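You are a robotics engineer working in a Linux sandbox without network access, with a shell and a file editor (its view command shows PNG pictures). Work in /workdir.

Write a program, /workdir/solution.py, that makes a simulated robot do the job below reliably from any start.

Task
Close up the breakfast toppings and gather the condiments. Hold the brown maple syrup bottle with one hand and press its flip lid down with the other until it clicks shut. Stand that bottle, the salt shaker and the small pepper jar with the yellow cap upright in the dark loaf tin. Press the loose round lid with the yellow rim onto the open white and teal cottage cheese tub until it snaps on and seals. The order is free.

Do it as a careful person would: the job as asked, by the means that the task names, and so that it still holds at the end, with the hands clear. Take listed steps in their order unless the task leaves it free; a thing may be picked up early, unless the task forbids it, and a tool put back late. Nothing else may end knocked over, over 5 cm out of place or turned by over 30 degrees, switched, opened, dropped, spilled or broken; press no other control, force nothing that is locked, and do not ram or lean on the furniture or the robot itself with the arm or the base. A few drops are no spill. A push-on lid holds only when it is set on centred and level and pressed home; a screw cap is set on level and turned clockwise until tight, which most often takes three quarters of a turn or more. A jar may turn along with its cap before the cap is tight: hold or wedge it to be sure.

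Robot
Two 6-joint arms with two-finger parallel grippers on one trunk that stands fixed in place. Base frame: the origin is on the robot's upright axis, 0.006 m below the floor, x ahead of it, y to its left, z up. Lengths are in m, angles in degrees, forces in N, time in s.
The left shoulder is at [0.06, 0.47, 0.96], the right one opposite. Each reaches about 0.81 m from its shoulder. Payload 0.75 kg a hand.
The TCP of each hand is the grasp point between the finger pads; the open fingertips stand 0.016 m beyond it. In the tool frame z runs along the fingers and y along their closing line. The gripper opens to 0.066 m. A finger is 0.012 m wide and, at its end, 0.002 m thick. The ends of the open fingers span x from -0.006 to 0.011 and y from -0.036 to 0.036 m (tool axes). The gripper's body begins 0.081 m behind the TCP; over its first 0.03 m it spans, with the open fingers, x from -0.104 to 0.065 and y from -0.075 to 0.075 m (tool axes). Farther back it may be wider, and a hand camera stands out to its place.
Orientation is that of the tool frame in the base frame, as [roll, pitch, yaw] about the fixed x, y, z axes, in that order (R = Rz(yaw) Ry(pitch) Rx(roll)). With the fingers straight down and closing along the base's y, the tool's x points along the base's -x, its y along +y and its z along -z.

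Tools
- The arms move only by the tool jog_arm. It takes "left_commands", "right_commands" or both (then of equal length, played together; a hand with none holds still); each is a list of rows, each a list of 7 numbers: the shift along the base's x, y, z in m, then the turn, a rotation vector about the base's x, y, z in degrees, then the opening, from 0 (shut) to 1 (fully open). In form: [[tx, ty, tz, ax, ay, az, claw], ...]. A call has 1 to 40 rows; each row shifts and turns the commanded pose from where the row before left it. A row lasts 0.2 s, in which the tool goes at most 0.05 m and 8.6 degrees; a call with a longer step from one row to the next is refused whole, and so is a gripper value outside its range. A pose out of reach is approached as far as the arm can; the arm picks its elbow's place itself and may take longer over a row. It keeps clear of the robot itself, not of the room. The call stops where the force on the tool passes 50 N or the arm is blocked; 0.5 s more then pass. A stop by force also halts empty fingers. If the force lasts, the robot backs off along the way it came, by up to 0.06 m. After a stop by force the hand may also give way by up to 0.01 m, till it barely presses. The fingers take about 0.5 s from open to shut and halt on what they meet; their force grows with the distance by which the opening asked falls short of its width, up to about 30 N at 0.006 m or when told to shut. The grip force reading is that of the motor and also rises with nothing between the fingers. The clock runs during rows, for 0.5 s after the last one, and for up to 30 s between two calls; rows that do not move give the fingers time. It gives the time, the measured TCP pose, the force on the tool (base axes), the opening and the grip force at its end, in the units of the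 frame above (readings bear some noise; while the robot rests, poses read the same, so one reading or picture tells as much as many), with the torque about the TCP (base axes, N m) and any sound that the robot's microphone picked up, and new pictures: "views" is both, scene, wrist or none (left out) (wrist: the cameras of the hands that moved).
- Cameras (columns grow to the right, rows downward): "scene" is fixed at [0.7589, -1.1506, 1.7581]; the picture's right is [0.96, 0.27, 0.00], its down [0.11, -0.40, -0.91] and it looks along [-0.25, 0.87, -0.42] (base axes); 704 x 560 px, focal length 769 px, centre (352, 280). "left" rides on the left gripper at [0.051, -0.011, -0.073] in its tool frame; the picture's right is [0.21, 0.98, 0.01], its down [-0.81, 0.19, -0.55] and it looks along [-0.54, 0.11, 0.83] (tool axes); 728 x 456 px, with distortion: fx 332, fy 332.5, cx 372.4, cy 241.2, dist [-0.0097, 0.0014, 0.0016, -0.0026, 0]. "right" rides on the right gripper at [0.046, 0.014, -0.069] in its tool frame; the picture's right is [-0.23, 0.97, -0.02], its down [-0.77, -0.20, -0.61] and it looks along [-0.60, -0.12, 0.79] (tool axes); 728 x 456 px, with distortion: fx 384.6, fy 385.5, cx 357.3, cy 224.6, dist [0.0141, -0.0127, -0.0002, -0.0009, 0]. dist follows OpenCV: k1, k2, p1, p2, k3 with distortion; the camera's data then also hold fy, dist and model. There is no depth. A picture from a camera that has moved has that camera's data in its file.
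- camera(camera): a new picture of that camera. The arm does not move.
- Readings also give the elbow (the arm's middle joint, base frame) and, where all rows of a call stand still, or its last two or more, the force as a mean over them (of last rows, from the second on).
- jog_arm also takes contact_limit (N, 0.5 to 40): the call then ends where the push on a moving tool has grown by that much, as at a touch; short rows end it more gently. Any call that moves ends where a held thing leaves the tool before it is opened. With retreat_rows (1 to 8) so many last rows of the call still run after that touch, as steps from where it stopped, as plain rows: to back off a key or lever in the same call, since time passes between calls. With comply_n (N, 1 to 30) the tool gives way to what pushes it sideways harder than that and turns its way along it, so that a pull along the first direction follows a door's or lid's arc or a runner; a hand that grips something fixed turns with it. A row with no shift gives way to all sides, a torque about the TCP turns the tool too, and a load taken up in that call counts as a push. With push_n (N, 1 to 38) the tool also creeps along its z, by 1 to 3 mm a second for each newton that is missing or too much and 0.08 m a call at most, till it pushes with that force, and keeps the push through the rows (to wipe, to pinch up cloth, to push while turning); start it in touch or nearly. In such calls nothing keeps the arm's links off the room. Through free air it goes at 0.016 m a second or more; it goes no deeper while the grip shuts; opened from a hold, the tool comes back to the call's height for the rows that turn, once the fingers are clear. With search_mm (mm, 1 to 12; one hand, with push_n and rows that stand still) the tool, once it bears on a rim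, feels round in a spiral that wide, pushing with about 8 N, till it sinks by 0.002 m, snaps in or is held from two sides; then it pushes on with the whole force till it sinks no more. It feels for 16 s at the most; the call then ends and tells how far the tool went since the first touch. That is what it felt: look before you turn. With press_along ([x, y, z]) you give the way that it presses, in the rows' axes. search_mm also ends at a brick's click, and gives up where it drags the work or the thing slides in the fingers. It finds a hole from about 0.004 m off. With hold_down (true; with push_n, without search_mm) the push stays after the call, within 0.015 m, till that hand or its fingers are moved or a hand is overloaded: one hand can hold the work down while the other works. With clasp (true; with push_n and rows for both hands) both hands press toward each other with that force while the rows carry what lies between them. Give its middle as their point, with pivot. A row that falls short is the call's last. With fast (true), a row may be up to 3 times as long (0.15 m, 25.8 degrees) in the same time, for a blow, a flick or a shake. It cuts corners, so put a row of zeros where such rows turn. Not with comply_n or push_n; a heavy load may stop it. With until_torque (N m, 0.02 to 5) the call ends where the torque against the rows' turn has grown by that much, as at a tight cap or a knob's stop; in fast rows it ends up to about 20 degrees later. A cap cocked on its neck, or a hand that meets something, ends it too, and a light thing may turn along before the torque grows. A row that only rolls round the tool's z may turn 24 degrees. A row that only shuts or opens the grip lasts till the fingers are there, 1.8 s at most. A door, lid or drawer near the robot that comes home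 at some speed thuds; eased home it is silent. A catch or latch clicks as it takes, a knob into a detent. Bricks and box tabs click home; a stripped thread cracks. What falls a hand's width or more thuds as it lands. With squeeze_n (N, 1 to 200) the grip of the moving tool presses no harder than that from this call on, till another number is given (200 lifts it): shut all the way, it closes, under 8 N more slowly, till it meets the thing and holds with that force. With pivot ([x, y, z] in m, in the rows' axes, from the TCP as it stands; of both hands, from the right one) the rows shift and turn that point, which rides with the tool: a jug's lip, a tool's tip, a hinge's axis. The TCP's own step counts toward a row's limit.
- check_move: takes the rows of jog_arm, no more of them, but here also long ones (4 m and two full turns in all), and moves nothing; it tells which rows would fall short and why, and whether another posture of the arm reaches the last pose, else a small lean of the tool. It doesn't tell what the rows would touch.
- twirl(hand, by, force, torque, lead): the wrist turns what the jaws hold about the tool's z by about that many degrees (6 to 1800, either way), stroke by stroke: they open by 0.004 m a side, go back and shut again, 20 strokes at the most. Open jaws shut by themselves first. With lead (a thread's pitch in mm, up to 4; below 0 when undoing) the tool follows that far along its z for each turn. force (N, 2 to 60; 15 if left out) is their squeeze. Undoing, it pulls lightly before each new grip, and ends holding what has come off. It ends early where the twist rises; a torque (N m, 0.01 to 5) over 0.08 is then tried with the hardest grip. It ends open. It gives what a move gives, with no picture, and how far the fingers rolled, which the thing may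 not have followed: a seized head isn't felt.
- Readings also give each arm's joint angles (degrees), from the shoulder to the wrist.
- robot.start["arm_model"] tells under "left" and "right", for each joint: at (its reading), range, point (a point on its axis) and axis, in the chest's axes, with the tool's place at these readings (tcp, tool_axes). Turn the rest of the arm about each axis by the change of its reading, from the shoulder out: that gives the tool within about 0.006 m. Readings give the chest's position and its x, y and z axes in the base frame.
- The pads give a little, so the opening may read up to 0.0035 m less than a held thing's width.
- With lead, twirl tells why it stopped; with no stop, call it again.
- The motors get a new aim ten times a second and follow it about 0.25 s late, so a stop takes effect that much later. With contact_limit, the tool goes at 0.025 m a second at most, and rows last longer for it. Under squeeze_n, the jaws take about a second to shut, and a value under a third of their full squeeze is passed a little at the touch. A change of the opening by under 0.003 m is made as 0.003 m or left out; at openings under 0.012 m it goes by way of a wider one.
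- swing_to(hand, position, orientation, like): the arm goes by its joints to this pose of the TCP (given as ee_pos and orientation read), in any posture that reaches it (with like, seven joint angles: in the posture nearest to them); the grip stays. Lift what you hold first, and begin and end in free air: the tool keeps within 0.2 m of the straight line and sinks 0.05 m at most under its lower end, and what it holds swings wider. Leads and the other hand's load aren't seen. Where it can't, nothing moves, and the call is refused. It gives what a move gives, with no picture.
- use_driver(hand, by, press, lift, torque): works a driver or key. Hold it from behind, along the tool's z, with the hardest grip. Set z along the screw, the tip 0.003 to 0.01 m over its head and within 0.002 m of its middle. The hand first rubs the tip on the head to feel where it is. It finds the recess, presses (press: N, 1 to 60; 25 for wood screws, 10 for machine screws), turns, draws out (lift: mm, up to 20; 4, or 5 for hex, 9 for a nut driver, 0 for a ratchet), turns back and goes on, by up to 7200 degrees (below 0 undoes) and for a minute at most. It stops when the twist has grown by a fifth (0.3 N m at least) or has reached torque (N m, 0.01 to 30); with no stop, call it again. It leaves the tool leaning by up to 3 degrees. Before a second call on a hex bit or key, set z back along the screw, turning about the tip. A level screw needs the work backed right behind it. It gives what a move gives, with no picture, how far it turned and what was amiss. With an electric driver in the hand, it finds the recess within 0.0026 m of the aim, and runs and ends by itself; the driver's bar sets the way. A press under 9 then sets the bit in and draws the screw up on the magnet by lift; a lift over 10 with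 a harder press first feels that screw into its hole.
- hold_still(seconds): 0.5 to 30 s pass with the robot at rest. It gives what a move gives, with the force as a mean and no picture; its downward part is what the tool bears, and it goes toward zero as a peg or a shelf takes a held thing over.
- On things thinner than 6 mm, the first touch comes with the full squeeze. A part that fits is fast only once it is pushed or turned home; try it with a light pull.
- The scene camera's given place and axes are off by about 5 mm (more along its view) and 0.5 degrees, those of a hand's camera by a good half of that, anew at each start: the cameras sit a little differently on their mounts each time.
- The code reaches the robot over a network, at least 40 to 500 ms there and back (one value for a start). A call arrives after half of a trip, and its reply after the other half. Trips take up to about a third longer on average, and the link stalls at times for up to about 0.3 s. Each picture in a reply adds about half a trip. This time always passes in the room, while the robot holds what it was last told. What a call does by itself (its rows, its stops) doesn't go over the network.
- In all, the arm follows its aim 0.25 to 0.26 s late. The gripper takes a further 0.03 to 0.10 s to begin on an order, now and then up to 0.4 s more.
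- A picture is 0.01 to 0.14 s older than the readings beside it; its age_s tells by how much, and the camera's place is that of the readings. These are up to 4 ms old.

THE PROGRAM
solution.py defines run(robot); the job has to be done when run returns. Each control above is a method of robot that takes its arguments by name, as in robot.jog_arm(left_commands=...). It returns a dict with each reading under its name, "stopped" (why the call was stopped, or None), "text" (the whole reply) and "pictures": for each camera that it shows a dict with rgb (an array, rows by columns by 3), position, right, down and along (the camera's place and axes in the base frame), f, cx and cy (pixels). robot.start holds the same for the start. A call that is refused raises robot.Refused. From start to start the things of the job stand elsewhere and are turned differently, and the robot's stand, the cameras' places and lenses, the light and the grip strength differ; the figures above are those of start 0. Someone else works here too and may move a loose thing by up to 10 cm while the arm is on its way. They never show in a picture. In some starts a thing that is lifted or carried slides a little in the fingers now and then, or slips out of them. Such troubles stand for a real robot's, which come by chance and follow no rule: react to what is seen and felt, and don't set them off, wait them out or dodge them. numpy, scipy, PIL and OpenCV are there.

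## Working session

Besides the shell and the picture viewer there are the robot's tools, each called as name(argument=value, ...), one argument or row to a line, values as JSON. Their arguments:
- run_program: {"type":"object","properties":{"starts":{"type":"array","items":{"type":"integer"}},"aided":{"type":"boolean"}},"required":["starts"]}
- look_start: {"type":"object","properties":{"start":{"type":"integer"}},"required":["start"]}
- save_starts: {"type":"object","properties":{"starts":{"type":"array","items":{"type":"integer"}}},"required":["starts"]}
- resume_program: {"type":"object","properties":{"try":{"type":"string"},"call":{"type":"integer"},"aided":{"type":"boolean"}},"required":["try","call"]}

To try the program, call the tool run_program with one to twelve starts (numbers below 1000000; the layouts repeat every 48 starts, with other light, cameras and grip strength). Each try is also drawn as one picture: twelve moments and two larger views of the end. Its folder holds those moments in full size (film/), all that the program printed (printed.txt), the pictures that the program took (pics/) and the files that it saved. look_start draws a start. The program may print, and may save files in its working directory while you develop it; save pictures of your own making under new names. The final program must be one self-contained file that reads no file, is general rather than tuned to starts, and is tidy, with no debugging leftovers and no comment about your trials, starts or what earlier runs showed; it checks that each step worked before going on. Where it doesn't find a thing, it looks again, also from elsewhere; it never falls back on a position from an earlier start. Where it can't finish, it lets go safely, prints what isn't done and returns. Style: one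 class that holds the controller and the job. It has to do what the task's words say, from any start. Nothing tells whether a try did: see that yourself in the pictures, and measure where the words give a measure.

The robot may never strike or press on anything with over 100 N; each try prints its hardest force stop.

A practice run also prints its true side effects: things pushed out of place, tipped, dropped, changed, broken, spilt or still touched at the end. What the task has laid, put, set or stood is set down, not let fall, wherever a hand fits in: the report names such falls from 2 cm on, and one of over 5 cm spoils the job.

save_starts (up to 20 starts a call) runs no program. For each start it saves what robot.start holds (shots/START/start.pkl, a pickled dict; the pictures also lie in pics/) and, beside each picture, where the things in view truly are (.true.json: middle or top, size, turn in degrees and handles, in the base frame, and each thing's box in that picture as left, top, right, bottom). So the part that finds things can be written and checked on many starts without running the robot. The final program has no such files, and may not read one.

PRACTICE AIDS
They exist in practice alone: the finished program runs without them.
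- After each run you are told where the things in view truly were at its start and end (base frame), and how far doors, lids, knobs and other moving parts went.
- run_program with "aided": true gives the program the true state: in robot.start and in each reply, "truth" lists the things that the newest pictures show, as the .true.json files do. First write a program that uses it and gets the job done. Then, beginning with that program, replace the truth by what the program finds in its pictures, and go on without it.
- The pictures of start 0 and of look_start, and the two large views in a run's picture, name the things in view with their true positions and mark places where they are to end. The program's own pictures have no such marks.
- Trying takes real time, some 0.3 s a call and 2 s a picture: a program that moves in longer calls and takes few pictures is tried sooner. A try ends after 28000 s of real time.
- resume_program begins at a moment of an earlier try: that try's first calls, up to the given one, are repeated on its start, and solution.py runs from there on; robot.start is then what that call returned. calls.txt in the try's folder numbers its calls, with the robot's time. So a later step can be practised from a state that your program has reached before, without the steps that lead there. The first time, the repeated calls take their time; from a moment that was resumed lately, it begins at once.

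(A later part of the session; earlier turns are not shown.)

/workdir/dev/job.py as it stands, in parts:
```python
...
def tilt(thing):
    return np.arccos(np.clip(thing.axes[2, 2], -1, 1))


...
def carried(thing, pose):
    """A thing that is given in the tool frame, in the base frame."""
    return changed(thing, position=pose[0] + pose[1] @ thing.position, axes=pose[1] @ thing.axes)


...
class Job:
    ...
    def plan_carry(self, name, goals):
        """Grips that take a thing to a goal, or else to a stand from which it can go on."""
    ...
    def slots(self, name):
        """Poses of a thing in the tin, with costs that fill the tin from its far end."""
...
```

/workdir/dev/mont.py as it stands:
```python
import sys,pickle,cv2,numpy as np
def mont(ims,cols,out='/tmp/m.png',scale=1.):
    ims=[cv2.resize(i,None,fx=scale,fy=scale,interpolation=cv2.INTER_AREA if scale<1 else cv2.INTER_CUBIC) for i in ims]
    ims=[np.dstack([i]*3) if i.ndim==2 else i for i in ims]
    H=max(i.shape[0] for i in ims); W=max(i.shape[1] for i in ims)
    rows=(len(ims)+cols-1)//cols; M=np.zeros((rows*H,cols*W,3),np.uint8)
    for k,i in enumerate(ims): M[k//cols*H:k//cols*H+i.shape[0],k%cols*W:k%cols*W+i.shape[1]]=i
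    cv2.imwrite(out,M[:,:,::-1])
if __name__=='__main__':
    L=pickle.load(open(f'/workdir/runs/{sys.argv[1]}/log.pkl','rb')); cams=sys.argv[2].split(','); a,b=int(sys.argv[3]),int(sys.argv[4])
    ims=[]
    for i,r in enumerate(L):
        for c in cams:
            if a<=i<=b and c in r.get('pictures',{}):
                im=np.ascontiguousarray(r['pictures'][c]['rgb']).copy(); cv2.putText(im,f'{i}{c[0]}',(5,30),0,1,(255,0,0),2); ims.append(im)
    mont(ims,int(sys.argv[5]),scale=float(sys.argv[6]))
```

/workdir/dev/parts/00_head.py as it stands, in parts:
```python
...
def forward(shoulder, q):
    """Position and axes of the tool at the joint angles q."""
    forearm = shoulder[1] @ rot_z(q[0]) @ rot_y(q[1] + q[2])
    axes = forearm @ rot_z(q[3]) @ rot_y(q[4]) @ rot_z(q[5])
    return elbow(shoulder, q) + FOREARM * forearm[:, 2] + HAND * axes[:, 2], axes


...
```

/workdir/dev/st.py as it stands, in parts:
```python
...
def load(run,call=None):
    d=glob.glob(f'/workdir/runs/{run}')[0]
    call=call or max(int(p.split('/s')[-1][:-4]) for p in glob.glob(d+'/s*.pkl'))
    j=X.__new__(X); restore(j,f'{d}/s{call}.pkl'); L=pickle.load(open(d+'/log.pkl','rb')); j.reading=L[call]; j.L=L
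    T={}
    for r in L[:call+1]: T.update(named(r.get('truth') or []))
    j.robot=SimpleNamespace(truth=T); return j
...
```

```bash
cd /workdir && cut -c1-150 runs/059_start0/dev.txt | grep -v "^STATE" | sed -n '/grasp.set_fingers/,/STEP carry/p' | sed "s/\['stops so far.*//" | head -48
```

```text
  #88 256.3 shut_bottle/grasp/set_fingers l3 [0.3071, 0.0325, 1.0324] F[-1.3, 13.6, 0.1] w0.0481 30.0  
      TRUE maple flavor bottle [0.306, 0.026, 1.018] by [ 0. -2.  1.] tilt 0 yaw 159.0 
  #89 261.2 attempt/shut_bottle/go r18 [0.2797, -0.0621, 1.1574] F[-8.2, -13.2, -11.4] w0.0 23.7  
  #90 263.3 attempt/shut_bottle/line r7 [0.2809, -0.0608, 1.115] F[9.5, 14.8, 8.1] w0.0 23.8  
  #91 264.7 attempt/shut_bottle/line r4 [0.2905, -0.0436, 1.1254] F[-7.1, -13.6, -9.1] w0.0 23.9  
  #92 266.2 attempt/shut_bottle/line r4 [0.2972, -0.0256, 1.1384] F[-7.2, -15.8, -11.2] w0.0 23.6  
      TRUE maple flavor bottle flip lid [0.295, -0.001, 1.127] by [2. 7. 5.] tilt None yaw None 102.6
  #93 267.8 attempt/shut_bottle/line r4 [0.302, -0.0101, 1.1491] F[-8.4, -17.2, -12.0] w0.0 23.6  
      TRUE maple flavor bottle flip lid [0.3, 0.01, 1.129] by [ 5. 11.  2.] tilt None yaw None 68.8
  #94 269.1 attempt/shut_bottle/line r3 [0.3083, 0.0053, 1.1456] F[-9.2, -18.8, -14.1] w0.0 23.4  
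      TRUE maple flavor bottle flip lid [0.303, 0.019, 1.124] by [ 3.  9. -5.] tilt None yaw None 40.6
  #95 270.1 attempt/shut_bottle/line r2 [0.312, 0.0134, 1.1403] F[-8.5, -18.6, -11.2] w0.0 22.7  
      TRUE maple flavor bottle flip lid [0.305, 0.024, 1.118] by [ 2.  5. -6.] tilt None yaw None 19.9
  #96 271.6 attempt/shut_bottle/line r4 [0.3173, 0.0245, 1.1382] F[-11.7, -19.7, -13.3] w0.0 23.4  
      TRUE maple flavor bottle flip lid [0.305, 0.025, 1.115] by [ 0.  1. -3.] tilt None yaw None 9.6
  #97 275.9 shut_bottle/press/push r18 [0.3172, 0.0265, 1.1346] F[9.4, 16.5, 24.2] w0.0 23.4  
      TRUE maple flavor bottle flip lid [0.306, 0.027, 1.113] by [ 1.  2. -2.] tilt None yaw None 4.3
  #98 280.2 shut_bottle/press/push r18 [0.3168, 0.0257, 1.1335] F[10.7, 18.0, 36.7] w0.0 23.6  
  #99 282.8 shut_bottle/press/push r18 [0.3172, 0.026, 1.1316] F[-4.5, -8.8, -6.6] w0.0 0.0 stopped in row 10 (right hand): the force on the tool pass
      TRUE maple flavor bottle flip lid [0.306, 0.027, 1.112] by [ 0.  0. -1.] tilt None yaw None -0.0
  #100 285.9 shut_bottle/press/push r12 [0.3173, 0.0263, 1.1308] F[6.9, 13.6, 21.5] w0.0 0.0  
  #101 290.1 shut_bottle/press/push r18 [0.3167, 0.0254, 1.131] F[-0.4, -0.3, 6.0] w0.0 0.0  
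  #102 291.8 shut_bottle/press/line r5 [0.3163, 0.025, 1.1531] F[-10.6, -19.1, -12.2] w0.0 0.1  
  #103 293.1 press/line/settle r3 [0.317, 0.0242, 1.1679] F[-8.3, -15.6, -12.8] w0.0 0.0  
  #104 298.2 shut_bottle/park/go r22 [0.2615, -0.4683, 1.2462] F[4.3, -2.0, -6.5] w0.0 0.1  
  #105 299.7 shut_bottle/release/set_fingers l3 [0.3069, 0.0334, 1.0318] F[-0.6, 0.6, -1.6] w0.066 0.0  
  #106 301.8 shut_bottle/release/line l7 [0.2508, 0.0573, 1.0569] F[1.9, -15.5, -2.7] w0.066 0.0  
STEP carry ['bottle']
  #111 316.2 pick_up/grasp/set_fingers l3 [0.3065, 0.0342, 1.1066] F[2.6, -0.9, 7.4] w0.0398 29.6  
  #112 317.7 attempt/carry/line l4 [0.3069, 0.0334, 1.1306] F[-10.8, 13.1, -13.2] w0.0398 29.8  
      TRUE maple flavor bottle [0.306, 0.026, 1.042] by [ 0.  0. 24.] tilt 1 yaw 160.0 
  #113 327.0 carry/set_down/go l40 [0.5832, 0.6109, 1.213] F[-20.3, -3.3, -17.5] w0.0395 30.3  
      TRUE maple flavor bottle [0.587, 0.613, 1.127] by [281. 587.  85.] tilt 1 yaw -84.0 
  #114 328.1 carry/set_down/go l2 [0.6016, 0.6147, 1.1999] F[-20.8, -4.0, -16.5] w0.0395 29.3  
      TRUE maple flavor bottle [0.605, 0.616, 1.114] by [ 18.   3. -13.] tilt 1 yaw -84.0 
  #115 328.9 check_load/check_load/take_pictures l1 [0.6017, 0.6147, 1.1999] F[-20.6, -3.6, -16.0] w0.0395 29.9  
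LOAD bottle SLID [ 3.8  3.1 -0. ] [-1.2  1.2  0.2] fit 0.53 vs true [ 3.9  2.9 -1.6] 2 1
  #116 331.2 carry/set_down/line l3 [0.5994, 0.6133, 1.196] F[26.6, 6.9, 10.9] w0.0395 29.5  
      TRUE maple flavor bottle [0.606, 0.615, 1.11] by [ 1. -1. -4.] tilt 1 yaw -84.0 
  #117 332.5 set_down/line/settle l3 [0.5967, 0.6123, 1.2073] F[1.2, 1.2, -12.3] w0.0395 29.9  
      TRUE maple flavor bottle [0.603, 0.614, 1.122] by [-3. -1. 12.] tilt 2 yaw -84.0 
  #118 335.2 carry/set_down/line l10 [0.5953, 0.6101, 1.1188] F[23.3, 5.1, 4.7] w0.0395 29.8  
      TRUE maple flavor bottle [0.601, 0.611, 1.033] by [ -2.  -3. -89.] tilt 1 yaw -84.0 
  #119 336.5 set_down/line/settle l3 [0.5976, 0.6104, 1.1211] F[16.1, 2.7, 1.0] w0.0395 30.0  
      TRUE maple flavor bottle [0.605, 0.612, 1.035] by [4. 1. 2.] tilt 2 yaw -84.0 
  #120 337.8 set_down/line/settle l3 [0.5981, 0.6121, 1.1218] F[20.7, 5.3, 2.5] w0.0395 29.4  
      TRUE maple flavor bottle [0.606, 0.614, 1.036] by [1. 2. 1.] tilt 2 yaw -83.0 
  #121 339.2 carry/set_down/line l4 [0.5961, 0.6139, 1.1079] F[22.6, 3.5, 4.0] w0.0395 30.0  
```

```bash
cd /workdir && for d in runs/0[3-5]*; do [ -f $d/dev.txt ] && { n=$(grep -c "seal_tub/press/push" $d/dev.txt); [ $n -gt 0 ] && { echo "$d $((n-2)) $(grep "seal_tub/press/push" $d/dev.txt | head -n -2 | sed 's/.*push //' | cut -c1-100 | tail -1)"; }; }; done 2>/dev/null; cd dev;  export OMP_NUM_THREADS=1 OPENBLAS_NUM_THREADS=1; python - <<'EOF'
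from st import *
j=load('058_start27'); h='left'
j2=load('058_start27',152); _,pick,place=j2.plan_carry('bottle',j2.slots('bottle'))
def mv(h,route,**k):
    for q in route[::2]: print((q/DEG).round(), forward(j.shoulder[h],q)[0], round(tilt(carried(j.load[h],forward(j.shoulder[h],q)))/DEG))
j.move=mv; import time; t=time.time(); j.go(h,place.path[0]); print(time.time()-t)
EOF
```

```text
runs/035_start33 2 l18 [0.6427, 0.3682, 1.0447] F[8.8, -0.8, 32.3] w0.0 25.6  ['heard: snap']
runs/037_start1 2 r18 [0.4819, -0.2123, 1.0227] F[8.5, 4.8, 32.4] w0.0 21.7  ['heard: snap']
runs/037_start5 2 r18 [0.5051, -0.1217, 0.9594] F[0.9, 1.0, 26.5] w0.0 20.4  ['heard: snap']
runs/037_start7 2 r18 [0.4654, -0.1231, 1.0374] F[4.2, 2.7, 27.9] w0.0 18.6  ['heard: snap']
runs/038_start2 1 l18 [0.5928, 0.3486, 1.0445] F[18.1, -4.2, 21.9] w0.0 26.3  ['heard: snap']
runs/039_start32 2 r18 [0.4416, -0.1817, 0.9107] F[2.2, 1.3, 28.9] w0.0 26.0  ['heard: snap']
runs/046_start13 1 r18 [0.4178, -0.1635, 0.9131] F[8.0, 6.1, 18.3] w0.0 19.7  ['heard: snap']
runs/052_start13 1 r18 [0.4157, -0.1576, 0.913] F[8.1, 5.9, 17.8] w0.0 18.0  ['heard: snap']
runs/053_start14 2 r18 [0.4864, -0.1066, 0.9174] F[7.3, 6.9, 28.0] w0.0 17.2  ['heard: snap']
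runs/053_start22 2 r18 [0.4299, -0.0503, 0.9264] F[10.6, 11.1, 29.4] w0.0 26.2  ['heard: snap']
runs/053_start26 2 r18 [0.4184, -0.1119, 0.907] F[4.7, 3.1, 26.2] w0.0 22.7  ['heard: snap']
runs/053_start37 3 r18 [0.5631, -0.1736, 0.9232] F[8.1, 6.1, 37.0] w0.0 25.8  ['heard: snap']
runs/056_start12 2 r18 [0.4586, -0.2023, 0.9302] F[3.6, 0.7, 27.7] w0.0 17.8  ['heard: snap']
runs/057_start24 2 l18 [0.6109, 0.3125, 1.0401] F[2.9, -0.7, 27.2] w0.0 25.8  ['heard: snap']
runs/057_start37 3 r18 [0.5681, -0.1726, 0.923] F[8.6, 4.4, 35.5] w0.0 26.0  ['heard: snap']
runs/057_start39 2 l18 [0.5955, 0.3665, 1.0578] F[8.2, -1.4, 30.5] w0.0 21.3  ['heard: snap']
runs/058_start0 2 l18 [0.4973, 0.2399, 1.0672] F[11.1, -5.0, 32.0] w0.0 24.2  ['heard: snap', 'stops so far: 2, the ha
runs/058_start11 2 r18 [0.4463, -0.6532, 1.0458] F[6.5, -4.5, 30.9] w0.0 21.1  ['heard: snap']
runs/058_start3 2 r18 [0.5203, -0.2121, 1.0307] F[8.7, 4.0, 33.1] w0.0 20.2  ['heard: snap']
runs/058_start4 2 r18 [0.6038, -0.1116, 1.0484] F[18.7, 12.4, 29.7] w0.0 22.2  ['heard: snap']
runs/058_start9 1 r18 [0.4845, -0.7186, 1.0348] F[14.9, -9.3, 21.8] w0.0 23.2  ['heard: snap']
runs/059_start0 2 l18 [0.4971, 0.2416, 1.0673] F[9.4, -4.4, 32.3] w0.0 23.7  ['heard: snap', 'stops so far: 1, the har
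PLAN bottle 1.5 l h0.169 l60 r180 c0.1 q[-35.  21. 103. -64.  75. -59.] -> l h0.169 l60 r180 c0.2 q[-51.  38.  72.  60.  86.  69.] [0.5109 0.205  0.8035]
[-35.  17. 100. -62.  78. -66.] [0.2967 0.0951 0.9889] 1
[-35.  15.  97. -61.  81. -71.] [0.2967 0.0951 1.0222] 1
[-36.  15.  96. -58.  84. -68.] [0.2853 0.1018 1.0208] 2
[-36.  15.  95. -55.  87. -64.] [0.2743 0.1102 1.0193] 4
[-37.  15.  95. -52.  91. -61.] [0.264  0.1205 1.0177] 6
[-37.  15.  94. -49.  95. -57.] [0.2548 0.1327 1.0161] 8
[-38.  15.  93. -45.  99. -52.] [0.247  0.1467 1.0145] 9
[-39.  15.  93. -41. 103. -47.] [0.2412 0.1624 1.013 ] 11
[-39.  15.  92. -36. 107. -41.] [0.2378 0.1797 1.0117] 12
[-40.  16.  92. -31. 111. -35.] [0.2373 0.198  1.0108] 13
[-40.  16.  91. -25. 114. -28.] [0.2399 0.2169 1.0104] 14
[-41.  16.  90. -18. 117. -20.] [0.2459 0.2356 1.0105] 14
[-42.  16.  90. -11. 119. -12.] [0.2553 0.2535 1.0114] 15
[-42.  16.  89.  -3. 120.  -3.] [0.2678 0.2696 1.013 ] 15
[-43.  16.  88.   5. 120.   6.] [0.2831 0.2834 1.0154] 15
[-43.  16.  88.  13. 120.  15.] [0.3005 0.2944 1.0186] 15
[-44.  16.  87.  20. 118.  24.] [0.3192 0.3022 1.0227] 15
[-45.  16.  86.  26. 116.  32.] [0.3384 0.3067 1.0274] 14
[-45.  16.  86.  32. 114.  39.] [0.3575 0.3081 1.0327] 13
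[-46.  16.  85.  37. 111.  46.] [0.3758 0.3067 1.0386] 12
[-47.  17.  84.  42. 108.  52.] [0.3928 0.303  1.0448] 11
[-47.  17.  84.  46. 105.  57.] [0.4082 0.2973 1.0513] 10
[-48.  17.  83.  49. 102.  62.] [0.4218 0.2903 1.0581] 8
[-48.  17.  82.  52.  99.  67.] [0.4336 0.2823 1.0649] 7
[-49.  17.  82.  54.  97.  71.] [0.4436 0.2739 1.0718] 5
[-50.  17.  81.  56.  95.  75.] [0.4519 0.2652 1.0787] 3
[-50.  17.  81.  58.  93.  78.] [0.4585 0.2567 1.0856] 1
[-51.  17.  80.  59.  92.  80.] [0.461  0.2534 1.0899] 0
[-51.  25.  73.  59.  92.  80.] [0.4833 0.2264 1.0649] 0
[-51.  33.  63.  59.  92.  80.] [0.5055 0.1994 1.0399] 0
4.906822919845581
```

run_program(
  starts=[27,5,6,8,10,15,16,17],
  aided=true,
)

```text
start 27: the program ran to its end; ended at 707 s after 246 calls; force stops 0; side effects: none; picture: runs/060_start27/film.png
truly, at the start (base frame, m): maple flavor bottle middle [0.278, 0.095, 0.878], turned 7.0 degrees; maple flavor bottle flip lid middle [0.274, 0.123, 0.972], turned to 114.3 degrees (shut 0.0, open 150.0); loaf tin top [0.53, 0.163, 0.804], turned -58.0 degrees; spice jar middle [0.284, 0.216, 0.847], turned 62.0 degrees; salt shaker middle [0.273, -0.126, 0.844], turned 179.0 degrees; dairy tub middle [0.448, -0.136, 0.851], turned 177.0 degrees; lid middle [0.284, 0.216, 0.888], turned 62.0 degrees; lid middle [0.299, -0.261, 0.805], turned -110.0 degrees; loaf tin middle [0.53, 0.163, 0.833], turned -58.0 degrees; cereal bowl middle [0.517, -0.324, 0.831], turned -133.0 degrees
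truly, at the end (base frame, m): maple flavor bottle middle [0.502, 0.205, 0.882], turned -99.0 degrees; maple flavor bottle flip lid middle [0.501, 0.205, 0.963], turned to -0.0 degrees (shut 0.0, open 150.0); loaf tin top [0.53, 0.163, 0.804], turned -58.0 degrees; spice jar middle [0.535, 0.155, 0.851], turned 143.0 degrees; salt shaker middle [0.563, 0.107, 0.848], turned 158.0 degrees; dairy tub middle [0.448, -0.135, 0.851], turned 177.0 degrees; rolling pin middle [0.3, 0.53, 0.826], turned -84.0 degrees
truly, parts that move: maple flavor bottle flip lid turns from 0 (shut) to 150 (open) degrees: 114.3 at the start, -0 to 114.3 on the way, -0 at the end; island middle drawer slides from 0 (shut) to 373 (open) mm: 0 at the start, 0 to 0 on the way, 0 at the end; island left drawer slides from 0 (shut) to 373 (open) mm: -0 at the start, -0 to -0 on the way, -0 at the end; island right drawer slides from 0 (shut) to 373 (open) mm: 0 at the start, 0 to 0 on the way, 0 at the end
All done.

start 5: the program ran to its end; ended at 515 s after 210 calls; force stops 0; side effects: none; picture: runs/060_start5/film.png
truly, at the start (base frame, m): maple flavor bottle middle [0.312, 0.079, 0.912], turned 171.0 degrees; maple flavor bottle flip lid middle [0.307, 0.045, 1.003], turned to 139.9 degrees (shut 0.0, open 150.0); loaf tin top [0.568, 0.179, 0.836], turned 94.0 degrees; spice jar middle [0.319, 0.307, 0.88], turned 70.0 degrees; salt shaker middle [0.336, -0.002, 0.878], turned 131.0 degrees; dairy tub middle [0.507, -0.123, 0.885], turned 15.0 degrees; lid middle [0.319, 0.307, 0.923], turned 70.0 degrees; lid middle [0.32, -0.161, 0.837], turned -98.0 degrees; loaf tin middle [0.568, 0.179, 0.866], turned 94.0 degrees; cereal bowl middle [0.572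, -0.246, 0.867], turned -52.0 degrees
truly, at the end (base frame, m): maple flavor bottle middle [0.564, 0.243, 0.916], turned -167.0 degrees; maple flavor bottle flip lid middle [0.564, 0.243, 1.0], turned to -0.0 degrees (shut 0.0, open 150.0); loaf tin top [0.568, 0.179, 0.836], turned 94.0 degrees; spice jar middle [0.567, 0.188, 0.884], turned -56.0 degrees; salt shaker middle [0.572, 0.128, 0.882], turned 133.0 degrees; dairy tub middle [0.508, -0.123, 0.885], turned 14.0 degrees; flour ramekin middle [0.345, -0.442, 0.854], turned -138.0 degrees; rolling pin middle [0.367, 0.584, 0.857], turned -98.0 degrees
truly, parts that move: maple flavor bottle flip lid turns from 0 (shut) to 150 (open) degrees: 139.9 at the start, -0 to 139.9 on the way, -0 at the end; island middle drawer slides from 0 (shut) to 384 (open) mm: 0 at the start, 0 to 0 on the way, 0 at the end
All done.

start 6: the program ran to its end; ended at 629 s after 229 calls; force stops 0; side effects: none; picture: runs/060_start6/film.png
truly, at the start (base frame, m): maple flavor bottle middle [0.372, 0.163, 0.998], turned -84.0 degrees; maple flavor bottle flip lid middle [0.404, 0.167, 1.103], turned to 115.8 degrees (shut 0.0, open 150.0); spice jar middle [0.461, -0.031, 0.963], turned 51.0 degrees; salt shaker middle [0.446, 0.223, 0.953], turned -54.0 degrees; dairy tub middle [0.586, -0.138, 0.968], turned -178.0 degrees; flour ramekin middle [0.484, -0.484, 0.934], turned -72.0 degrees; pastry blender middle [0.476, -0.721, 0.925], turned -92.0 degrees; rolling pin middle [0.536, 0.695, 0.938], turned -81.0 degrees; lid middle [0.444, -0.179, 0.915], turned -93.0 degrees; cereal bowl middle [0.637, -0.35, 0.945], turned -95.0 degrees; teaspoon middle [0.604, -0.587, 0.917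], turned -5.0 degrees
truly, at the end (base frame, m): maple flavor bottle middle [0.625, 0.262, 1.002], turned -48.0 degrees; maple flavor bottle flip lid middle [0.625, 0.262, 1.094], turned to -0.0 degrees (shut 0.0, open 150.0); spice jar middle [0.604, 0.208, 0.967], turned 23.0 degrees; salt shaker middle [0.586, 0.141, 0.958], turned -1.0 degrees; dairy tub middle [0.586, -0.136, 0.968], turned -177.0 degrees; flour ramekin middle [0.484, -0.484, 0.934], turned -72.0 degrees; pastry blender middle [0.476, -0.721, 0.925], turned -92.0 degrees
truly, parts that move: maple flavor bottle flip lid turns from 0 (shut) to 150 (open) degrees: 115.8 at the start, -0 to 115.9 on the way, -0 at the end; island middle drawer slides from 0 (shut) to 420 (open) mm: 0 at the start, 0 to 0 on the way, 0 at the end; island right drawer slides from 0 (shut) to 420 (open) mm: 0 at the start, 0 to 0 on the way, 0 at the end
All done.

start 8: the program ran to its end; ended at 116 s after 40 calls; force stops 0; side effects: none; picture: runs/060_start8/film.png
truly, at the start (base frame, m): maple flavor bottle middle [0.369, 0.166, 1.013], turned -133.0 degrees; maple flavor bottle flip lid middle [0.389, 0.147, 1.123], turned to 100.0 degrees (shut 0.0, open 150.0); spice jar middle [0.376, 0.45, 0.978], turned 114.0 degrees; salt shaker middle [0.438, -0.025, 0.974], turned -108.0 degrees; dairy tub middle [0.565, -0.093, 0.983], turned 158.0 degrees; lid middle [0.376, 0.45, 1.025], turned 114.0 degrees; flour ramekin middle [0.57, -0.512, 0.949], turned -94.0 degrees; rolling pin middle [0.391, 0.748, 0.952], turned -84.0 degrees; pastry blender middle [0.596, -0.713, 0.939], turned -84.0 degrees; lid middle [0.449, -0.142, 0.929], turned -81.0 degrees
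truly, at the end (base frame, m): maple flavor bottle middle [0.369, 0.166, 1.013], turned -133.0 degrees; maple flavor bottle flip lid middle [0.389, 0.147, 1.123], turned to 100.0 degrees (shut 0.0, open 150.0); spice jar middle [0.376, 0.45, 0.978], turned 114.0 degrees; salt shaker middle [0.438, -0.025, 0.974], turned -108.0 degrees; dairy tub middle [0.565, -0.093, 0.983], turned 158.0 degrees; lid middle [0.449, -0.142, 0.929], turned -81.0 degrees; lid middle [0.376, 0.45, 1.025], turned 114.0 degrees; cereal bowl middle [0.708, -0.275, 0.963], turned -51.0 degrees; loaf tin middle [0.666, 0.137, 0.962], turned -21.0 degrees; rolling pin middle [0.391, 0.748, 0.952], turned -84.0 degrees; flour ramekin middle [0.57, -0.512, 0.949], turned -94.0 degrees
truly, parts that move: maple flavor bottle flip lid turns from 0 (shut) to 150 (open) degrees: 100 at the start, 100 to 100 on the way, 100 at the end; island middle drawer slides from 0 (shut) to 427 (open) mm: 0 at the start, 0 to 0 on the way, 0 at the end
Trouble: no grip takes the salt to its place
Trouble: no grip takes the salt to its place
Trouble: no grip takes the salt to its place
gave up (dev)

start 10: the program ran to its end; ended at 653 s after 231 calls; force stops 0; side effects: none; picture: runs/060_start10/film.png
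truly, at the start (base frame, m): maple flavor bottle middle [0.296, 0.139, 0.965], turned -116.0 degrees; maple flavor bottle flip lid middle [0.327, 0.124, 1.065], turned to 129.2 degrees (shut 0.0, open 150.0); loaf tin top [0.559, 0.075, 0.884], turned -170.0 degrees; spice jar middle [0.317, -0.005, 0.931], turned -152.0 degrees; salt shaker middle [0.372, 0.274, 0.925], turned 69.0 degrees; dairy tub middle [0.399, -0.133, 0.936], turned 128.0 degrees; lid middle [0.317, -0.005, 0.977], turned -152.0 degrees; flour ramekin middle [0.375, -0.614, 0.903], turned -54.0 degrees; teaspoon middle [0.461, -0.527, 0.887], turned -58.0 degrees; lid middle [0.292, -0.254, 0.884], turned -56.0 degrees; cereal bowl middle [0.556, -0.344, 0.915], turned -61.0 degrees; pastry blender middle [0.366, -0.77, 0.893], turned -94.0 degrees; loaf tin middle [0.559, 0.075, 0.916], turned -170.0 degrees
truly, at the end (base frame, m): maple flavor bottle middle [0.491, 0.066, 0.969], turned -77.0 degrees; maple flavor bottle flip lid middle [0.49, 0.065, 1.059], turned to -0.0 degrees (shut 0.0, open 150.0); loaf tin top [0.559, 0.075, 0.884], turned -170.0 degrees; spice jar middle [0.551, 0.071, 0.935], turned 131.0 degrees; salt shaker middle [0.617, 0.075, 0.929], turned 139.0 degrees; dairy tub middle [0.399, -0.132, 0.936], turned 129.0 degrees; flour ramekin middle [0.375, -0.614, 0.903], turned -54.0 degrees; rolling pin middle [0.41, 0.626, 0.908], turned -98.0 degrees; teaspoon middle [0.461, -0.527, 0.887], turned -58.0 degrees; lid middle [0.399, -0.132, 0.991], turned -64.0 degrees; cereal bowl middle [0.556, -0.344, 0.915], turned -61.0 degrees
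truly, parts that move: maple flavor bottle flip lid turns from 0 (shut) to 150 (open) degrees: 129.2 at the start, -0 to 129.3 on the way, -0 at the end; kitchen scale tare button slides from 0 (shut) to 2 (open) mm: -0 at the start, -0 to -0 on the way, -0 at the end; island middle drawer slides from 0 (shut) to 411 (open) mm: 0 at the start, 0 to 0 on the way, 0 at the end; island left drawer slides from 0 (shut) to 411 (open) mm: 0 at the start, 0 to 0 on the way, 0 at the end; island right drawer slides from 0 (shut) to 411 (open) mm: 0 at the start, 0 to 0 on the way, 0 at the end
All done.

start 15: the program ran to its end; ended at 563 s after 211 calls; force stops 0; side effects: none; picture: runs/060_start15/film.png
truly, at the start (base frame, m): maple flavor bottle middle [0.42, -0.526, 1.012], turned -107.0 degrees; maple flavor bottle flip lid middle [0.454, -0.537, 1.116], turned to 128.4 degrees (shut 0.0, open 150.0); loaf tin top [0.617, -0.486, 0.927], turned -146.0 degrees; spice jar middle [0.347, -0.465, 0.977], turned -35.0 degrees; salt shaker middle [0.535, -0.211, 0.97], turned -109.0 degrees; dairy tub middle [0.582, -0.689, 0.981], turned -96.0 degrees; lid middle [0.347, -0.465, 1.024], turned -35.0 degrees; lid middle [0.361, -0.732, 0.928], turned -131.0 degrees; loaf tin middle [0.617, -0.486, 0.961], turned -146.0 degrees; rolling pin middle [0.526, 0.232, 0.952], turned -97.0 degrees
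truly, at the end (base frame, m): maple flavor bottle middle [0.573, -0.52, 1.016], turned -93.0 degrees; maple flavor bottle flip lid middle [0.572, -0.52, 1.11], turned to -0.0 degrees (shut 0.0, open 150.0); spice jar middle [0.621, -0.483, 0.981], turned 19.0 degrees; salt shaker middle [0.68, -0.45, 0.975], turned 144.0 degrees; dairy tub middle [0.581, -0.69, 0.981], turned -97.0 degrees; lid middle [0.621, -0.483, 1.028], turned 19.0 degrees; lid middle [0.581, -0.69, 1.039], turned -96.0 degrees; rolling pin middle [0.526, 0.232, 0.952], turned -97.0 degrees
truly, parts that move: maple flavor bottle flip lid turns from 0 (shut) to 150 (open) degrees: 128.4 at the start, -0 to 128.4 on the way, -0 at the end; island middle drawer slides from 0 (shut) to 427 (open) mm: 0 at the start, 0 to 0 on the way, 0 at the end; island left drawer slides from 0 (shut) to 427 (open) mm: 0 at the start, 0 to 0 on the way, 0 at the end; island right drawer slides from 0 (shut) to 427 (open) mm: 0 at the start, 0 to 0 on the way, 0 at the end
Trouble: no free way for the arm
All done.

start 16: the program ran to its end; ended at 552 s after 226 calls; force stops 0; side effects: none; picture: runs/060_start16/film.png
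truly, at the start (base frame, m): maple flavor bottle middle [0.318, -0.031, 0.874], turned 98.0 degrees; maple flavor bottle flip lid middle [0.286, -0.035, 0.963], turned to 132.8 degrees (shut 0.0, open 150.0); loaf tin top [0.522, 0.07, 0.801], turned 163.0 degrees; spice jar middle [0.311, 0.131, 0.844], turned -82.0 degrees; salt shaker middle [0.393, -0.021, 0.841], turned -9.0 degrees; dairy tub middle [0.578, -0.187, 0.848], turned -47.0 degrees; lid middle [0.311, 0.131, 0.885], turned -82.0 degrees; lid middle [0.419, -0.229, 0.802], turned -56.0 degrees; loaf tin middle [0.522, 0.07, 0.83], turned 163.0 degrees; rolling pin middle [0.327, 0.424, 0.822], turned -85.0 degrees
truly, at the end (base frame, m): maple flavor bottle middle [0.462, 0.087, 0.878], turned 83.0 degrees; maple flavor bottle flip lid middle [0.462, 0.087, 0.959], turned to -0.0 degrees (shut 0.0, open 150.0); loaf tin top [0.522, 0.07, 0.801], turned 163.0 degrees; spice jar middle [0.512, 0.073, 0.847], turned 41.0 degrees; salt shaker middle [0.57, 0.056, 0.844], turned 95.0 degrees; dairy tub middle [0.579, -0.186, 0.848], turned -47.0 degrees; rolling pin middle [0.327, 0.424, 0.822], turned -85.0 degrees
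truly, parts that move: maple flavor bottle flip lid turns from 0 (shut) to 150 (open) degrees: 132.8 at the start, -0 to 132.9 on the way, -0 at the end; island middle drawer slides from 0 (shut) to 369 (open) mm: 0 at the start, 0 to 0 on the way, 0 at the end; island left drawer slides from 0 (shut) to 369 (open) mm: 0 at the start, 0 to 0 on the way, 0 at the end; island right drawer slides from 0 (shut) to 369 (open) mm: 0 at the start, 0 to 0 on the way, 0 at the end; island middle cupboard right door turns from 0 (shut) to 100 (open) degrees: 0 at the start, 0 to 0 on the way, 0 at the end
All done.

start 17: the program ran to its end; ended at 532 s after 198 calls; force stops 0; side effects: yoghurt tipped; yoghurt was pushed out of place; picture: runs/060_start17/film.png
truly, at the start (base frame, m): maple flavor bottle middle [0.387, 0.144, 0.986], turned 76.0 degrees; maple flavor bottle flip lid middle [0.356, 0.152, 1.089], turned to 118.8 degrees (shut 0.0, open 150.0); loaf tin top [0.606, 0.236, 0.904], turned -5.0 degrees; spice jar middle [0.311, 0.062, 0.951], turned -38.0 degrees; salt shaker middle [0.287, 0.168, 0.946], turned 40.0 degrees; dairy tub middle [0.492, -0.013, 0.956], turned -167.0 degrees; lid middle [0.311, 0.062, 0.998], turned -38.0 degrees; flour ramekin middle [0.439, -0.491, 0.923], turned -109.0 degrees; pastry blender middle [0.475, -0.742, 0.913], turned -86.0 degrees; teaspoon middle [0.609, -0.495, 0.907], turned -52.0 degrees; loaf tin middle [0.606, 0.236, 0.936], turned -5.0 degrees; lid middle [0.394, -0.127, 0.904], turned -120.0 degrees
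truly, at the end (base frame, m): maple flavor bottle middle [0.549, 0.242, 0.99], turned 55.0 degrees; maple flavor bottle flip lid middle [0.55, 0.242, 1.081], turned to -0.0 degrees (shut 0.0, open 150.0); spice jar middle [0.605, 0.234, 0.955], turned -43.0 degrees; salt shaker middle [0.678, 0.228, 0.95], turned 29.0 degrees; dairy tub middle [0.447, -0.061, 0.941], turned 151.0 degrees; cereal bowl middle [0.59, -0.207, 0.933], turned -51.0 degrees; lid middle [0.518, 0.04, 0.904], turned -149.0 degrees; rolling pin middle [0.317, 0.645, 0.929], turned -70.0 degrees; plastic measuring cup middle [0.825, -0.206, 0.944], turned -51.0 degrees; butter pack middle [0.767, -0.342, 0.922], turned -52.0 degrees
truly, parts that move: maple flavor bottle flip lid turns from 0 (shut) to 150 (open) degrees: 118.8 at the start, -0 to 118.8 on the way, -0 at the end; island middle drawer slides from 0 (shut) to 416 (open) mm: 0 at the start, 0 to 0 on the way, 0 at the end
Trouble: the lid is not on the tub
gave up (dev)
```

```bash
cd /workdir; for s in 27 5 6 16; do echo "$s: $(grep -c 'heard: snap' runs/060_start$s/dev.txt) $(grep 'TRUE tublid' runs/060_start$s/dev.txt | tail -1)"; done; cut -c1-190 runs/060_start17/dev.txt | grep -v "^STATE" | sed -n '/lower_lid/,$p' | head -90
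```

```text
27: 1       TRUE tublid [0.448, -0.135, 0.901] by [-2. -2. -1.] tilt 0 yaw -114.0 
5: 1       TRUE tublid [0.508, -0.123, 0.937] by [-3. -2. -1.] tilt 0 yaw -95.0 
6: 1       TRUE tublid [0.585, -0.136, 1.025] by [-1.  2.  0.] tilt 0 yaw -103.0 
16: 1       TRUE tublid [0.579, -0.186, 0.897] by [-2. -1. -1.] tilt 0 yaw -73.0 
  #139 394.9 lower_lid/hover/go r19 [0.4679, -0.0276, 1.0907] F[-9.7, -14.3, -1.9] w0.0059 27.0  
      TRUE tublid [0.504, -0.012, 1.073] by [212. 121. 111.] tilt 30 yaw -108.0 
  #140 395.9 confirm/confirm/take_pictures r1 [0.468, -0.0276, 1.0909] F[-7.9, -12.8, -2.3] w0.0059 26.8  
CONFIRM tub [ 0.4921 -0.0133  0.8982] yaw0 tilt0.0 fit0.65/0.65 s11.5 shift [-0.   0.2  0. ]
  #141 399.3 lower_lid/take_steps/line r7 [0.469, -0.0292, 1.0568] F[0.3, 3.0, 5.7] w0.0059 26.8  
      TRUE tublid [0.505, -0.013, 1.04] by [  1.  -1. -34.] tilt 29 yaw -109.0 
  #142 400.8 take_steps/line/settle r3 [0.4672, -0.0273, 1.0544] F[0.0, 1.2, 5.6] w0.0059 26.9  
      TRUE tublid [0.503, -0.011, 1.037] by [-2.  2. -3.] tilt 29 yaw -109.0 
  #143 402.4 lower_lid/take_steps/line r4 [0.4604, -0.0268, 1.0435] F[10.0, 16.7, -0.4] w0.011 0.2  
      TRUE tublid [0.499, -0.011, 1.028] by [-4.  0. -9.] tilt 24 yaw -111.0 
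  #144 403.9 take_steps/line/settle r3 [0.461, -0.0296, 1.0458] F[9.1, 15.0, -2.1] w0.011 0.0  
  #145 405.6 lower_lid/take_steps/line r4 [0.4571, -0.032, 1.0378] F[9.1, 18.1, -2.2] w0.0149 0.1  
      TRUE tublid [0.499, -0.013, 1.024] by [-1. -1. -5.] tilt 18 yaw -109.0 
  #146 407.0 take_steps/line/settle r3 [0.4558, -0.0299, 1.0374] F[6.4, 12.2, -3.0] w0.0149 0.1  
  #147 408.6 lower_lid/take_steps/line r4 [0.4541, -0.03, 1.0299] F[1.3, 4.2, 4.9] w0.0211 0.1  
      TRUE tublid [0.498, -0.012, 1.019] by [ 0.  0. -5.] tilt 11 yaw -112.0 
  #148 410.1 take_steps/line/settle r3 [0.4544, -0.0295, 1.0298] F[-3.5, -4.5, 2.5] w0.0211 0.1  
  #149 411.6 take_steps/line/settle r3 [0.4574, -0.0305, 1.0278] F[-0.6, 1.3, 2.7] w0.0211 0.1  
      TRUE tublid [0.501, -0.012, 1.018] by [ 3.  0. -1.] tilt 10 yaw -111.0 
  #150 413.4 lower_lid/take_steps/line r5 [0.45, -0.0292, 1.0276] F[2.6, 2.3, -8.3] w0.0259 0.2  
      TRUE tublid [0.493, -0.013, 1.017] by [-8. -1. -1.] tilt 8 yaw -113.0 
  #151 414.8 take_steps/line/settle r3 [0.4503, -0.0303, 1.0306] F[4.9, 4.4, -6.3] w0.0259 0.0  
      TRUE tublid [0.493, -0.014, 1.019] by [ 0. -1.  2.] tilt 10 yaw -112.0 
  #152 416.7 lower_lid/take_steps/line r5 [0.4406, -0.0295, 1.0316] F[1.3, -0.9, -8.7] w0.0301 0.2  
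      TRUE dairy tub [0.484, -0.015, 0.956] by [-7. -1.  0.] tilt 0 yaw -167.0 
      TRUE tublid [0.485, -0.015, 1.018] by [-8. -1. -1.] tilt 9 yaw -114.0 
  #153 418.7 lower_lid/take_steps/line r6 [0.4394, -0.0281, 1.0409] F[-9.9, -18.1, -4.8] w0.0382 0.1  
      TRUE tublid [0.484, -0.016, 1.02] by [-1. -1.  2.] tilt 11 yaw -113.0 
  #154 420.1 take_steps/line/settle r3 [0.4402, -0.0296, 1.0365] F[-8.8, -12.7, -1.7] w0.0382 0.1  
      TRUE tublid [0.485, -0.016, 1.017] by [ 1.  0. -3.] tilt 8 yaw -112.0 
  #155 422.2 lower_lid/take_steps/line r6 [0.4444, -0.0234, 1.0384] F[-11.5, -18.9, -6.6] w0.0481 0.2  
      TRUE tublid [0.485, -0.015, 1.016] by [ 0.  1. -1.] tilt 5 yaw -113.0 
  #156 423.6 take_steps/line/settle r3 [0.4459, -0.0259, 1.0395] F[-1.5, -3.0, 0.8] w0.0482 0.0  
      TRUE dairy tub [0.485, -0.016, 0.956] by [ 2. -1.  0.] tilt 0 yaw -167.0 
      TRUE tublid [0.487, -0.015, 1.016] by [2. 0. 0.] tilt 6 yaw -111.0 
  #157 425.3 lower_lid/take_steps/line r4 [0.4344, -0.0278, 1.0363] F[-0.1, -1.1, -7.8] w0.0522 0.1  
  #158 426.7 take_steps/line/settle r3 [0.4329, -0.0261, 1.0434] F[-2.2, -2.6, -7.8] w0.0522 0.0  
  #159 428.2 take_steps/line/settle r3 [0.4335, -0.0273, 1.0436] F[-3.0, -5.8, -7.3] w0.0522 0.0  
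  #160 429.6 take_steps/line/settle r3 [0.4342, -0.0296, 1.0376] F[11.4, 16.1, 4.4] w0.0522 0.0  
STEP seal_tub []
  #161 433.4 inspect_lid/look_at/go r14 [0.4169, -0.05, 1.0923] F[-1.1, -3.5, 0.1] w0.0661 0.0  
  #162 434.4 inspect_lid/look_at/take_pictures r1 [0.4169, -0.05, 1.0923] F[-1.0, -3.7, 0.3] w0.0661 0.1  
  #163 439.5 inspect_lid/look_at/go r19 [0.4987, -0.0881, 1.0914] F[-16.4, -10.9, -6.3] w0.0661 0.0  
  #164 440.5 inspect_lid/look_at/take_pictures r1 [0.4987, -0.0881, 1.0915] F[-16.5, -10.5, -5.9] w0.0661 0.1  
  #165 445.4 inspect_lid/look_at/go r19 [0.4415, -0.0007, 1.1127] F[-12.3, -23.7, -12.1] w0.0661 0.2  
  #166 446.5 inspect_lid/look_at/take_pictures r1 [0.4415, -0.0006, 1.1129] F[-12.7, -24.5, -13.1] w0.0661 0.0  
INSPECT lid [ 0.486  -0.0159  1.0103] yaw-0 tilt5.1 fit0.78/0.79 s3.0 tub [ 0.4921 -0.0133  0.8982] yaw0 tilt0.0 fit0.65/0.65 s11.5 rel [ -6.1  -2.6 112.2]
  #167 456.1 hover/park/go r40 [0.2746, -0.4644, 1.224] F[8.8, 1.7, 10.1] w0.0661 0.2  
  #168 461.4 touch_lid/hover/go l22 [0.52, 0.0399, 1.0389] F[-18.7, 18.4, -5.4] w0.0661 0.1  
      TRUE dairy tub [0.487, -0.019, 0.956] by [ 2. -3.  0.] tilt 0 yaw -168.0 
      TRUE tublid [0.488, -0.019, 1.015] by [ 1. -4.  0.] tilt 5 yaw -116.0 
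  #169 462.4 confirm/confirm/take_pictures l1 [0.52, 0.0399, 1.0389] F[-11.9, 11.8, 0.0] w0.0661 0.0  
CONFIRM lid [ 0.4858 -0.0164  1.0103] yaw-0 tilt5.1 fit0.78/0.79 s3.0 shift [-0.2 -0.5  0. ]
  #170 465.4 seal_tub/touch_lid/set_fingers l3 [0.5176, 0.0368, 1.0379] F[0.6, -2.1, 6.2] w0.0 20.6  
      TRUE dairy tub [0.497, -0.003, 0.956] by [10. 16.  0.] tilt 0 yaw -180.0 
      TRUE tublid [0.498, 0.0, 1.017] by [10. 19.  2.] tilt 7 yaw -135.0 
  #171 467.3 touch_lid/take_steps/line l5 [0.5294, 0.0478, 1.0351] F[17.4, -15.2, 15.8] w0.0 19.8  
      TRUE dairy tub [0.503, 0.002, 0.96] by [6. 5. 4.] tilt 8 yaw 180.0 
      TRUE tublid [0.51, 0.01, 1.019] by [12. 10.  2.] tilt 13 yaw -136.0 
  #172 468.7 take_steps/line/settle l3 [0.5292, 0.05, 1.0345] F[14.4, -12.1, 19.6] w0.0 20.2  
      TRUE tublid [0.51, 0.012, 1.019] by [0. 2. 0.] tilt 14 yaw -136.0 
  #173 470.2 take_steps/line/settle l3 [0.5284, 0.0518, 1.0341] F[14.9, -9.3, 24.5] w0.0 20.4  
      TRUE tublid [0.509, 0.014, 1.019] by [-1.  2.  0.] tilt 14 yaw -136.0 
  #174 471.6 take_steps/line/settle l3 [0.5215, 0.0479, 0.993] F[2.2, -0.5, 5.0] w0.0 20.6  
      TRUE dairy tub [0.448, -0.061, 0.941] by [-54. -65. -20.] tilt 85 yaw 151.0 
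      TRUE tublid [0.518, 0.04, 0.904] by [   9.   26. -115.] tilt 0 yaw -149.0 
  #175 473.7 touch_lid/take_steps/line l6 [0.5178, 0.0344, 1.0014] F[-19.5, 19.6, -6.2] w0.0 20.1  
  #176 475.2 take_steps/line/settle l3 [0.515, 0.0352, 1.013] F[-15.6, 14.6, -8.3] w0.0 20.9  
  #177 476.6 take_steps/line/settle l3 [0.5154, 0.0349, 1.0216] F[-16.1, 14.5, -8.6] w0.0 20.1  
  #178 477.7 attempt/seal_tub/line l1 [0.5201, 0.0441, 1.0179] F[24.4, -22.4, 6.8] w0.0 19.9  
  #179 479.1 attempt/seal_tub/line l3 [0.5166, 0.0498, 1.0698] F[-21.7, 18.4, -11.2] w0.0 20.5  
STEP seal_tub []
  #180 483.9 look_at/park/go l20 [0.2761, 0.4689, 1.2498] F[2.4, -1.0, -6.3] w0.0 20.4  
  #181 488.2 inspect_lid/look_at/go r17 [0.4637, -0.1011, 1.1035] F[-11.7, -8.7, -3.0] w0.0661 0.0  
  #182 489.3 inspect_lid/look_at/take_pictures r1 [0.4637, -0.1011, 1.1035] F[-11.7, -8.2, -2.6] w0.0661 0.0  
  #183 494.4 inspect_lid/look_at/go r19 [0.4159, 0.0055, 1.0905] F[-14.4, -23.9, -12.8] w0.0661 0.1  
  #184 495.4 inspect_lid/look_at/take_pictures r1 [0.416, 0.0056, 1.0906] F[-14.0, -24.8, -13.2] w0.0661 0.0  
  #185 501.7 inspect_lid/look_at/go r26 [0.5068, -0.1033, 1.0934] F[-16.4, -6.7, -5.9] w0.0661 0.1  
  #186 502.8 inspect_lid/look_at/take_pictures r1 [0.507, -0.1035, 1.0929] F[-16.8, -6.5, -6.1] w0.0661 0.0  
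TROUBLE RuntimeError('the lid is not on the tub')
STEP let_go ['left']
  #187 504.7 attempt/let_go/relax l1 [0.2771, 0.4739, 1.2359] F[8.9, -1.7, 12.8] w0.0 20.2  
STEP let_go ['right']
  #188 505.8 attempt/let_go/relax r1 [0.5048, -0.1028, 1.1] F[-16.0, -7.5, -5.5] w0.0661 0.0  
STEP locate ['lid']
  #189 511.1 locate/look_at/go r22 [0.4022, -0.0462, 1.1385] F[-12.0, -14.0, -10.4] w0.0661 0.1  
  #190 512.2 locate/look_at/take_pictures r1 [0.4022, -0.0462, 1.1385] F[-10.9, -14.2, -10.0] w0.0661 0.1  
  #191 515.6 locate/look_at/go r11 [0.4931, -0.1235, 1.1638] F[-22.7, -6.3, -10.0] w0.0661 0.1  
  #192 516.6 locate/look_at/take_pictures r1 [0.4931, -0.1235, 1.1638] F[-21.8, -6.4, -10.4] w0.0661 0.0  
  #193 519.6 locate/look_at/go r8 [0.3992, -0.1005, 1.1892] F[16.8, 9.2, 9.1] w0.0661 0.1  
```

```bash
cd /workdir && grep "FOUND\|counter\|TROUBLE\|LOCATED" runs/060_start8/dev.txt | cut -c1-170; grep -B4 -A3 TROUBLE runs/060_start15/dev.txt | cut -c1-190
```

```text
counter 0.9218446177314986 edge 0.3291876021977787 [0.9949 0.1011 0.    ] {'left': 40, 'right': 40}
FOUND tin [0.6676 0.1331 0.9218] yaw159 tilt0.0 fit0.68/0.68 s8.4 [0.9933 0.9933 0.9932] [ 2. -4.] 0
FOUND bottle [0.3692 0.1639 0.9218] yaw-134 tilt0.0 fit0.66/0.66 s7.3 [0.9889 0.9889 0.9932] [ 0. -2.] 104
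FOUND tub [ 0.5662 -0.097   0.9218] yaw0 tilt0.0 fit0.55/0.55 s10.4 [0.989  0.989  0.9982] [ 1. -4.] 0
FOUND lid [ 0.4493 -0.1455  0.9218] yaw0 tilt0.0 fit0.62/0.62 s8.3 [0.9878 0.9878 0.9872] [ 0. -3.] 0
FOUND jar [0.3777 0.4476 0.9218] yaw0 tilt0.0 fit0.73/0.73 s9.6 [0.9778 0.9778 0.9871] [ 2. -2.] 0
FOUND salt [ 0.4383 -0.0278  0.9218] yaw0 tilt0.0 fit0.49/0.49 s10.4 [1.0023 1.0023 1.0514] [ 0. -3.] 0
TROUBLE RuntimeError('no grip takes the salt to its place')
LOCATED salt [ 0.438  -0.0277  0.9218] yaw0 tilt0.0 fit0.53/0.49 s3.0 shift [-0.4  0.1  0. ]
TROUBLE RuntimeError('no grip takes the salt to its place')
LOCATED salt [ 0.4381 -0.0276  0.9218] yaw0 tilt0.0 fit0.49/0.49 s3.0 shift [0.1 0.1 0. ]
TROUBLE RuntimeError('no grip takes the salt to its place')
LOCATED salt [ 0.438  -0.0276  0.9218] yaw0 tilt0.0 fit0.52/0.49 s3.0 shift [-0.1 -0.   0. ]
TROUBLE RuntimeError('no grip takes the salt to its place')
  #107 300.9 shut_bottle/release/line r7 [0.3583, -0.0157, 1.0352] F[6.3, 20.2, -0.5] w0.0659 0.1  
STATE at call 107 cpu 66
STEP carry ['bottle']
PLAN bottle 1.1 r h0.169 l45 r0 c0.1 q[52. 18. 70.  3. 47. -3.] -> r h0.169 l45 r0 c0.1 q[  4.   8.  84. -30.  54.  46.] [ 0.5798 -0.5176  0.9258]
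TROUBLE RuntimeError('no free way for the arm')
STEP let_go ['left']
  #108 302.0 attempt/let_go/relax l1 [0.2651, 0.4617, 1.2637] F[7.7, 2.5, 15.0] w0.0 21.5  
STEP let_go ['right']
```

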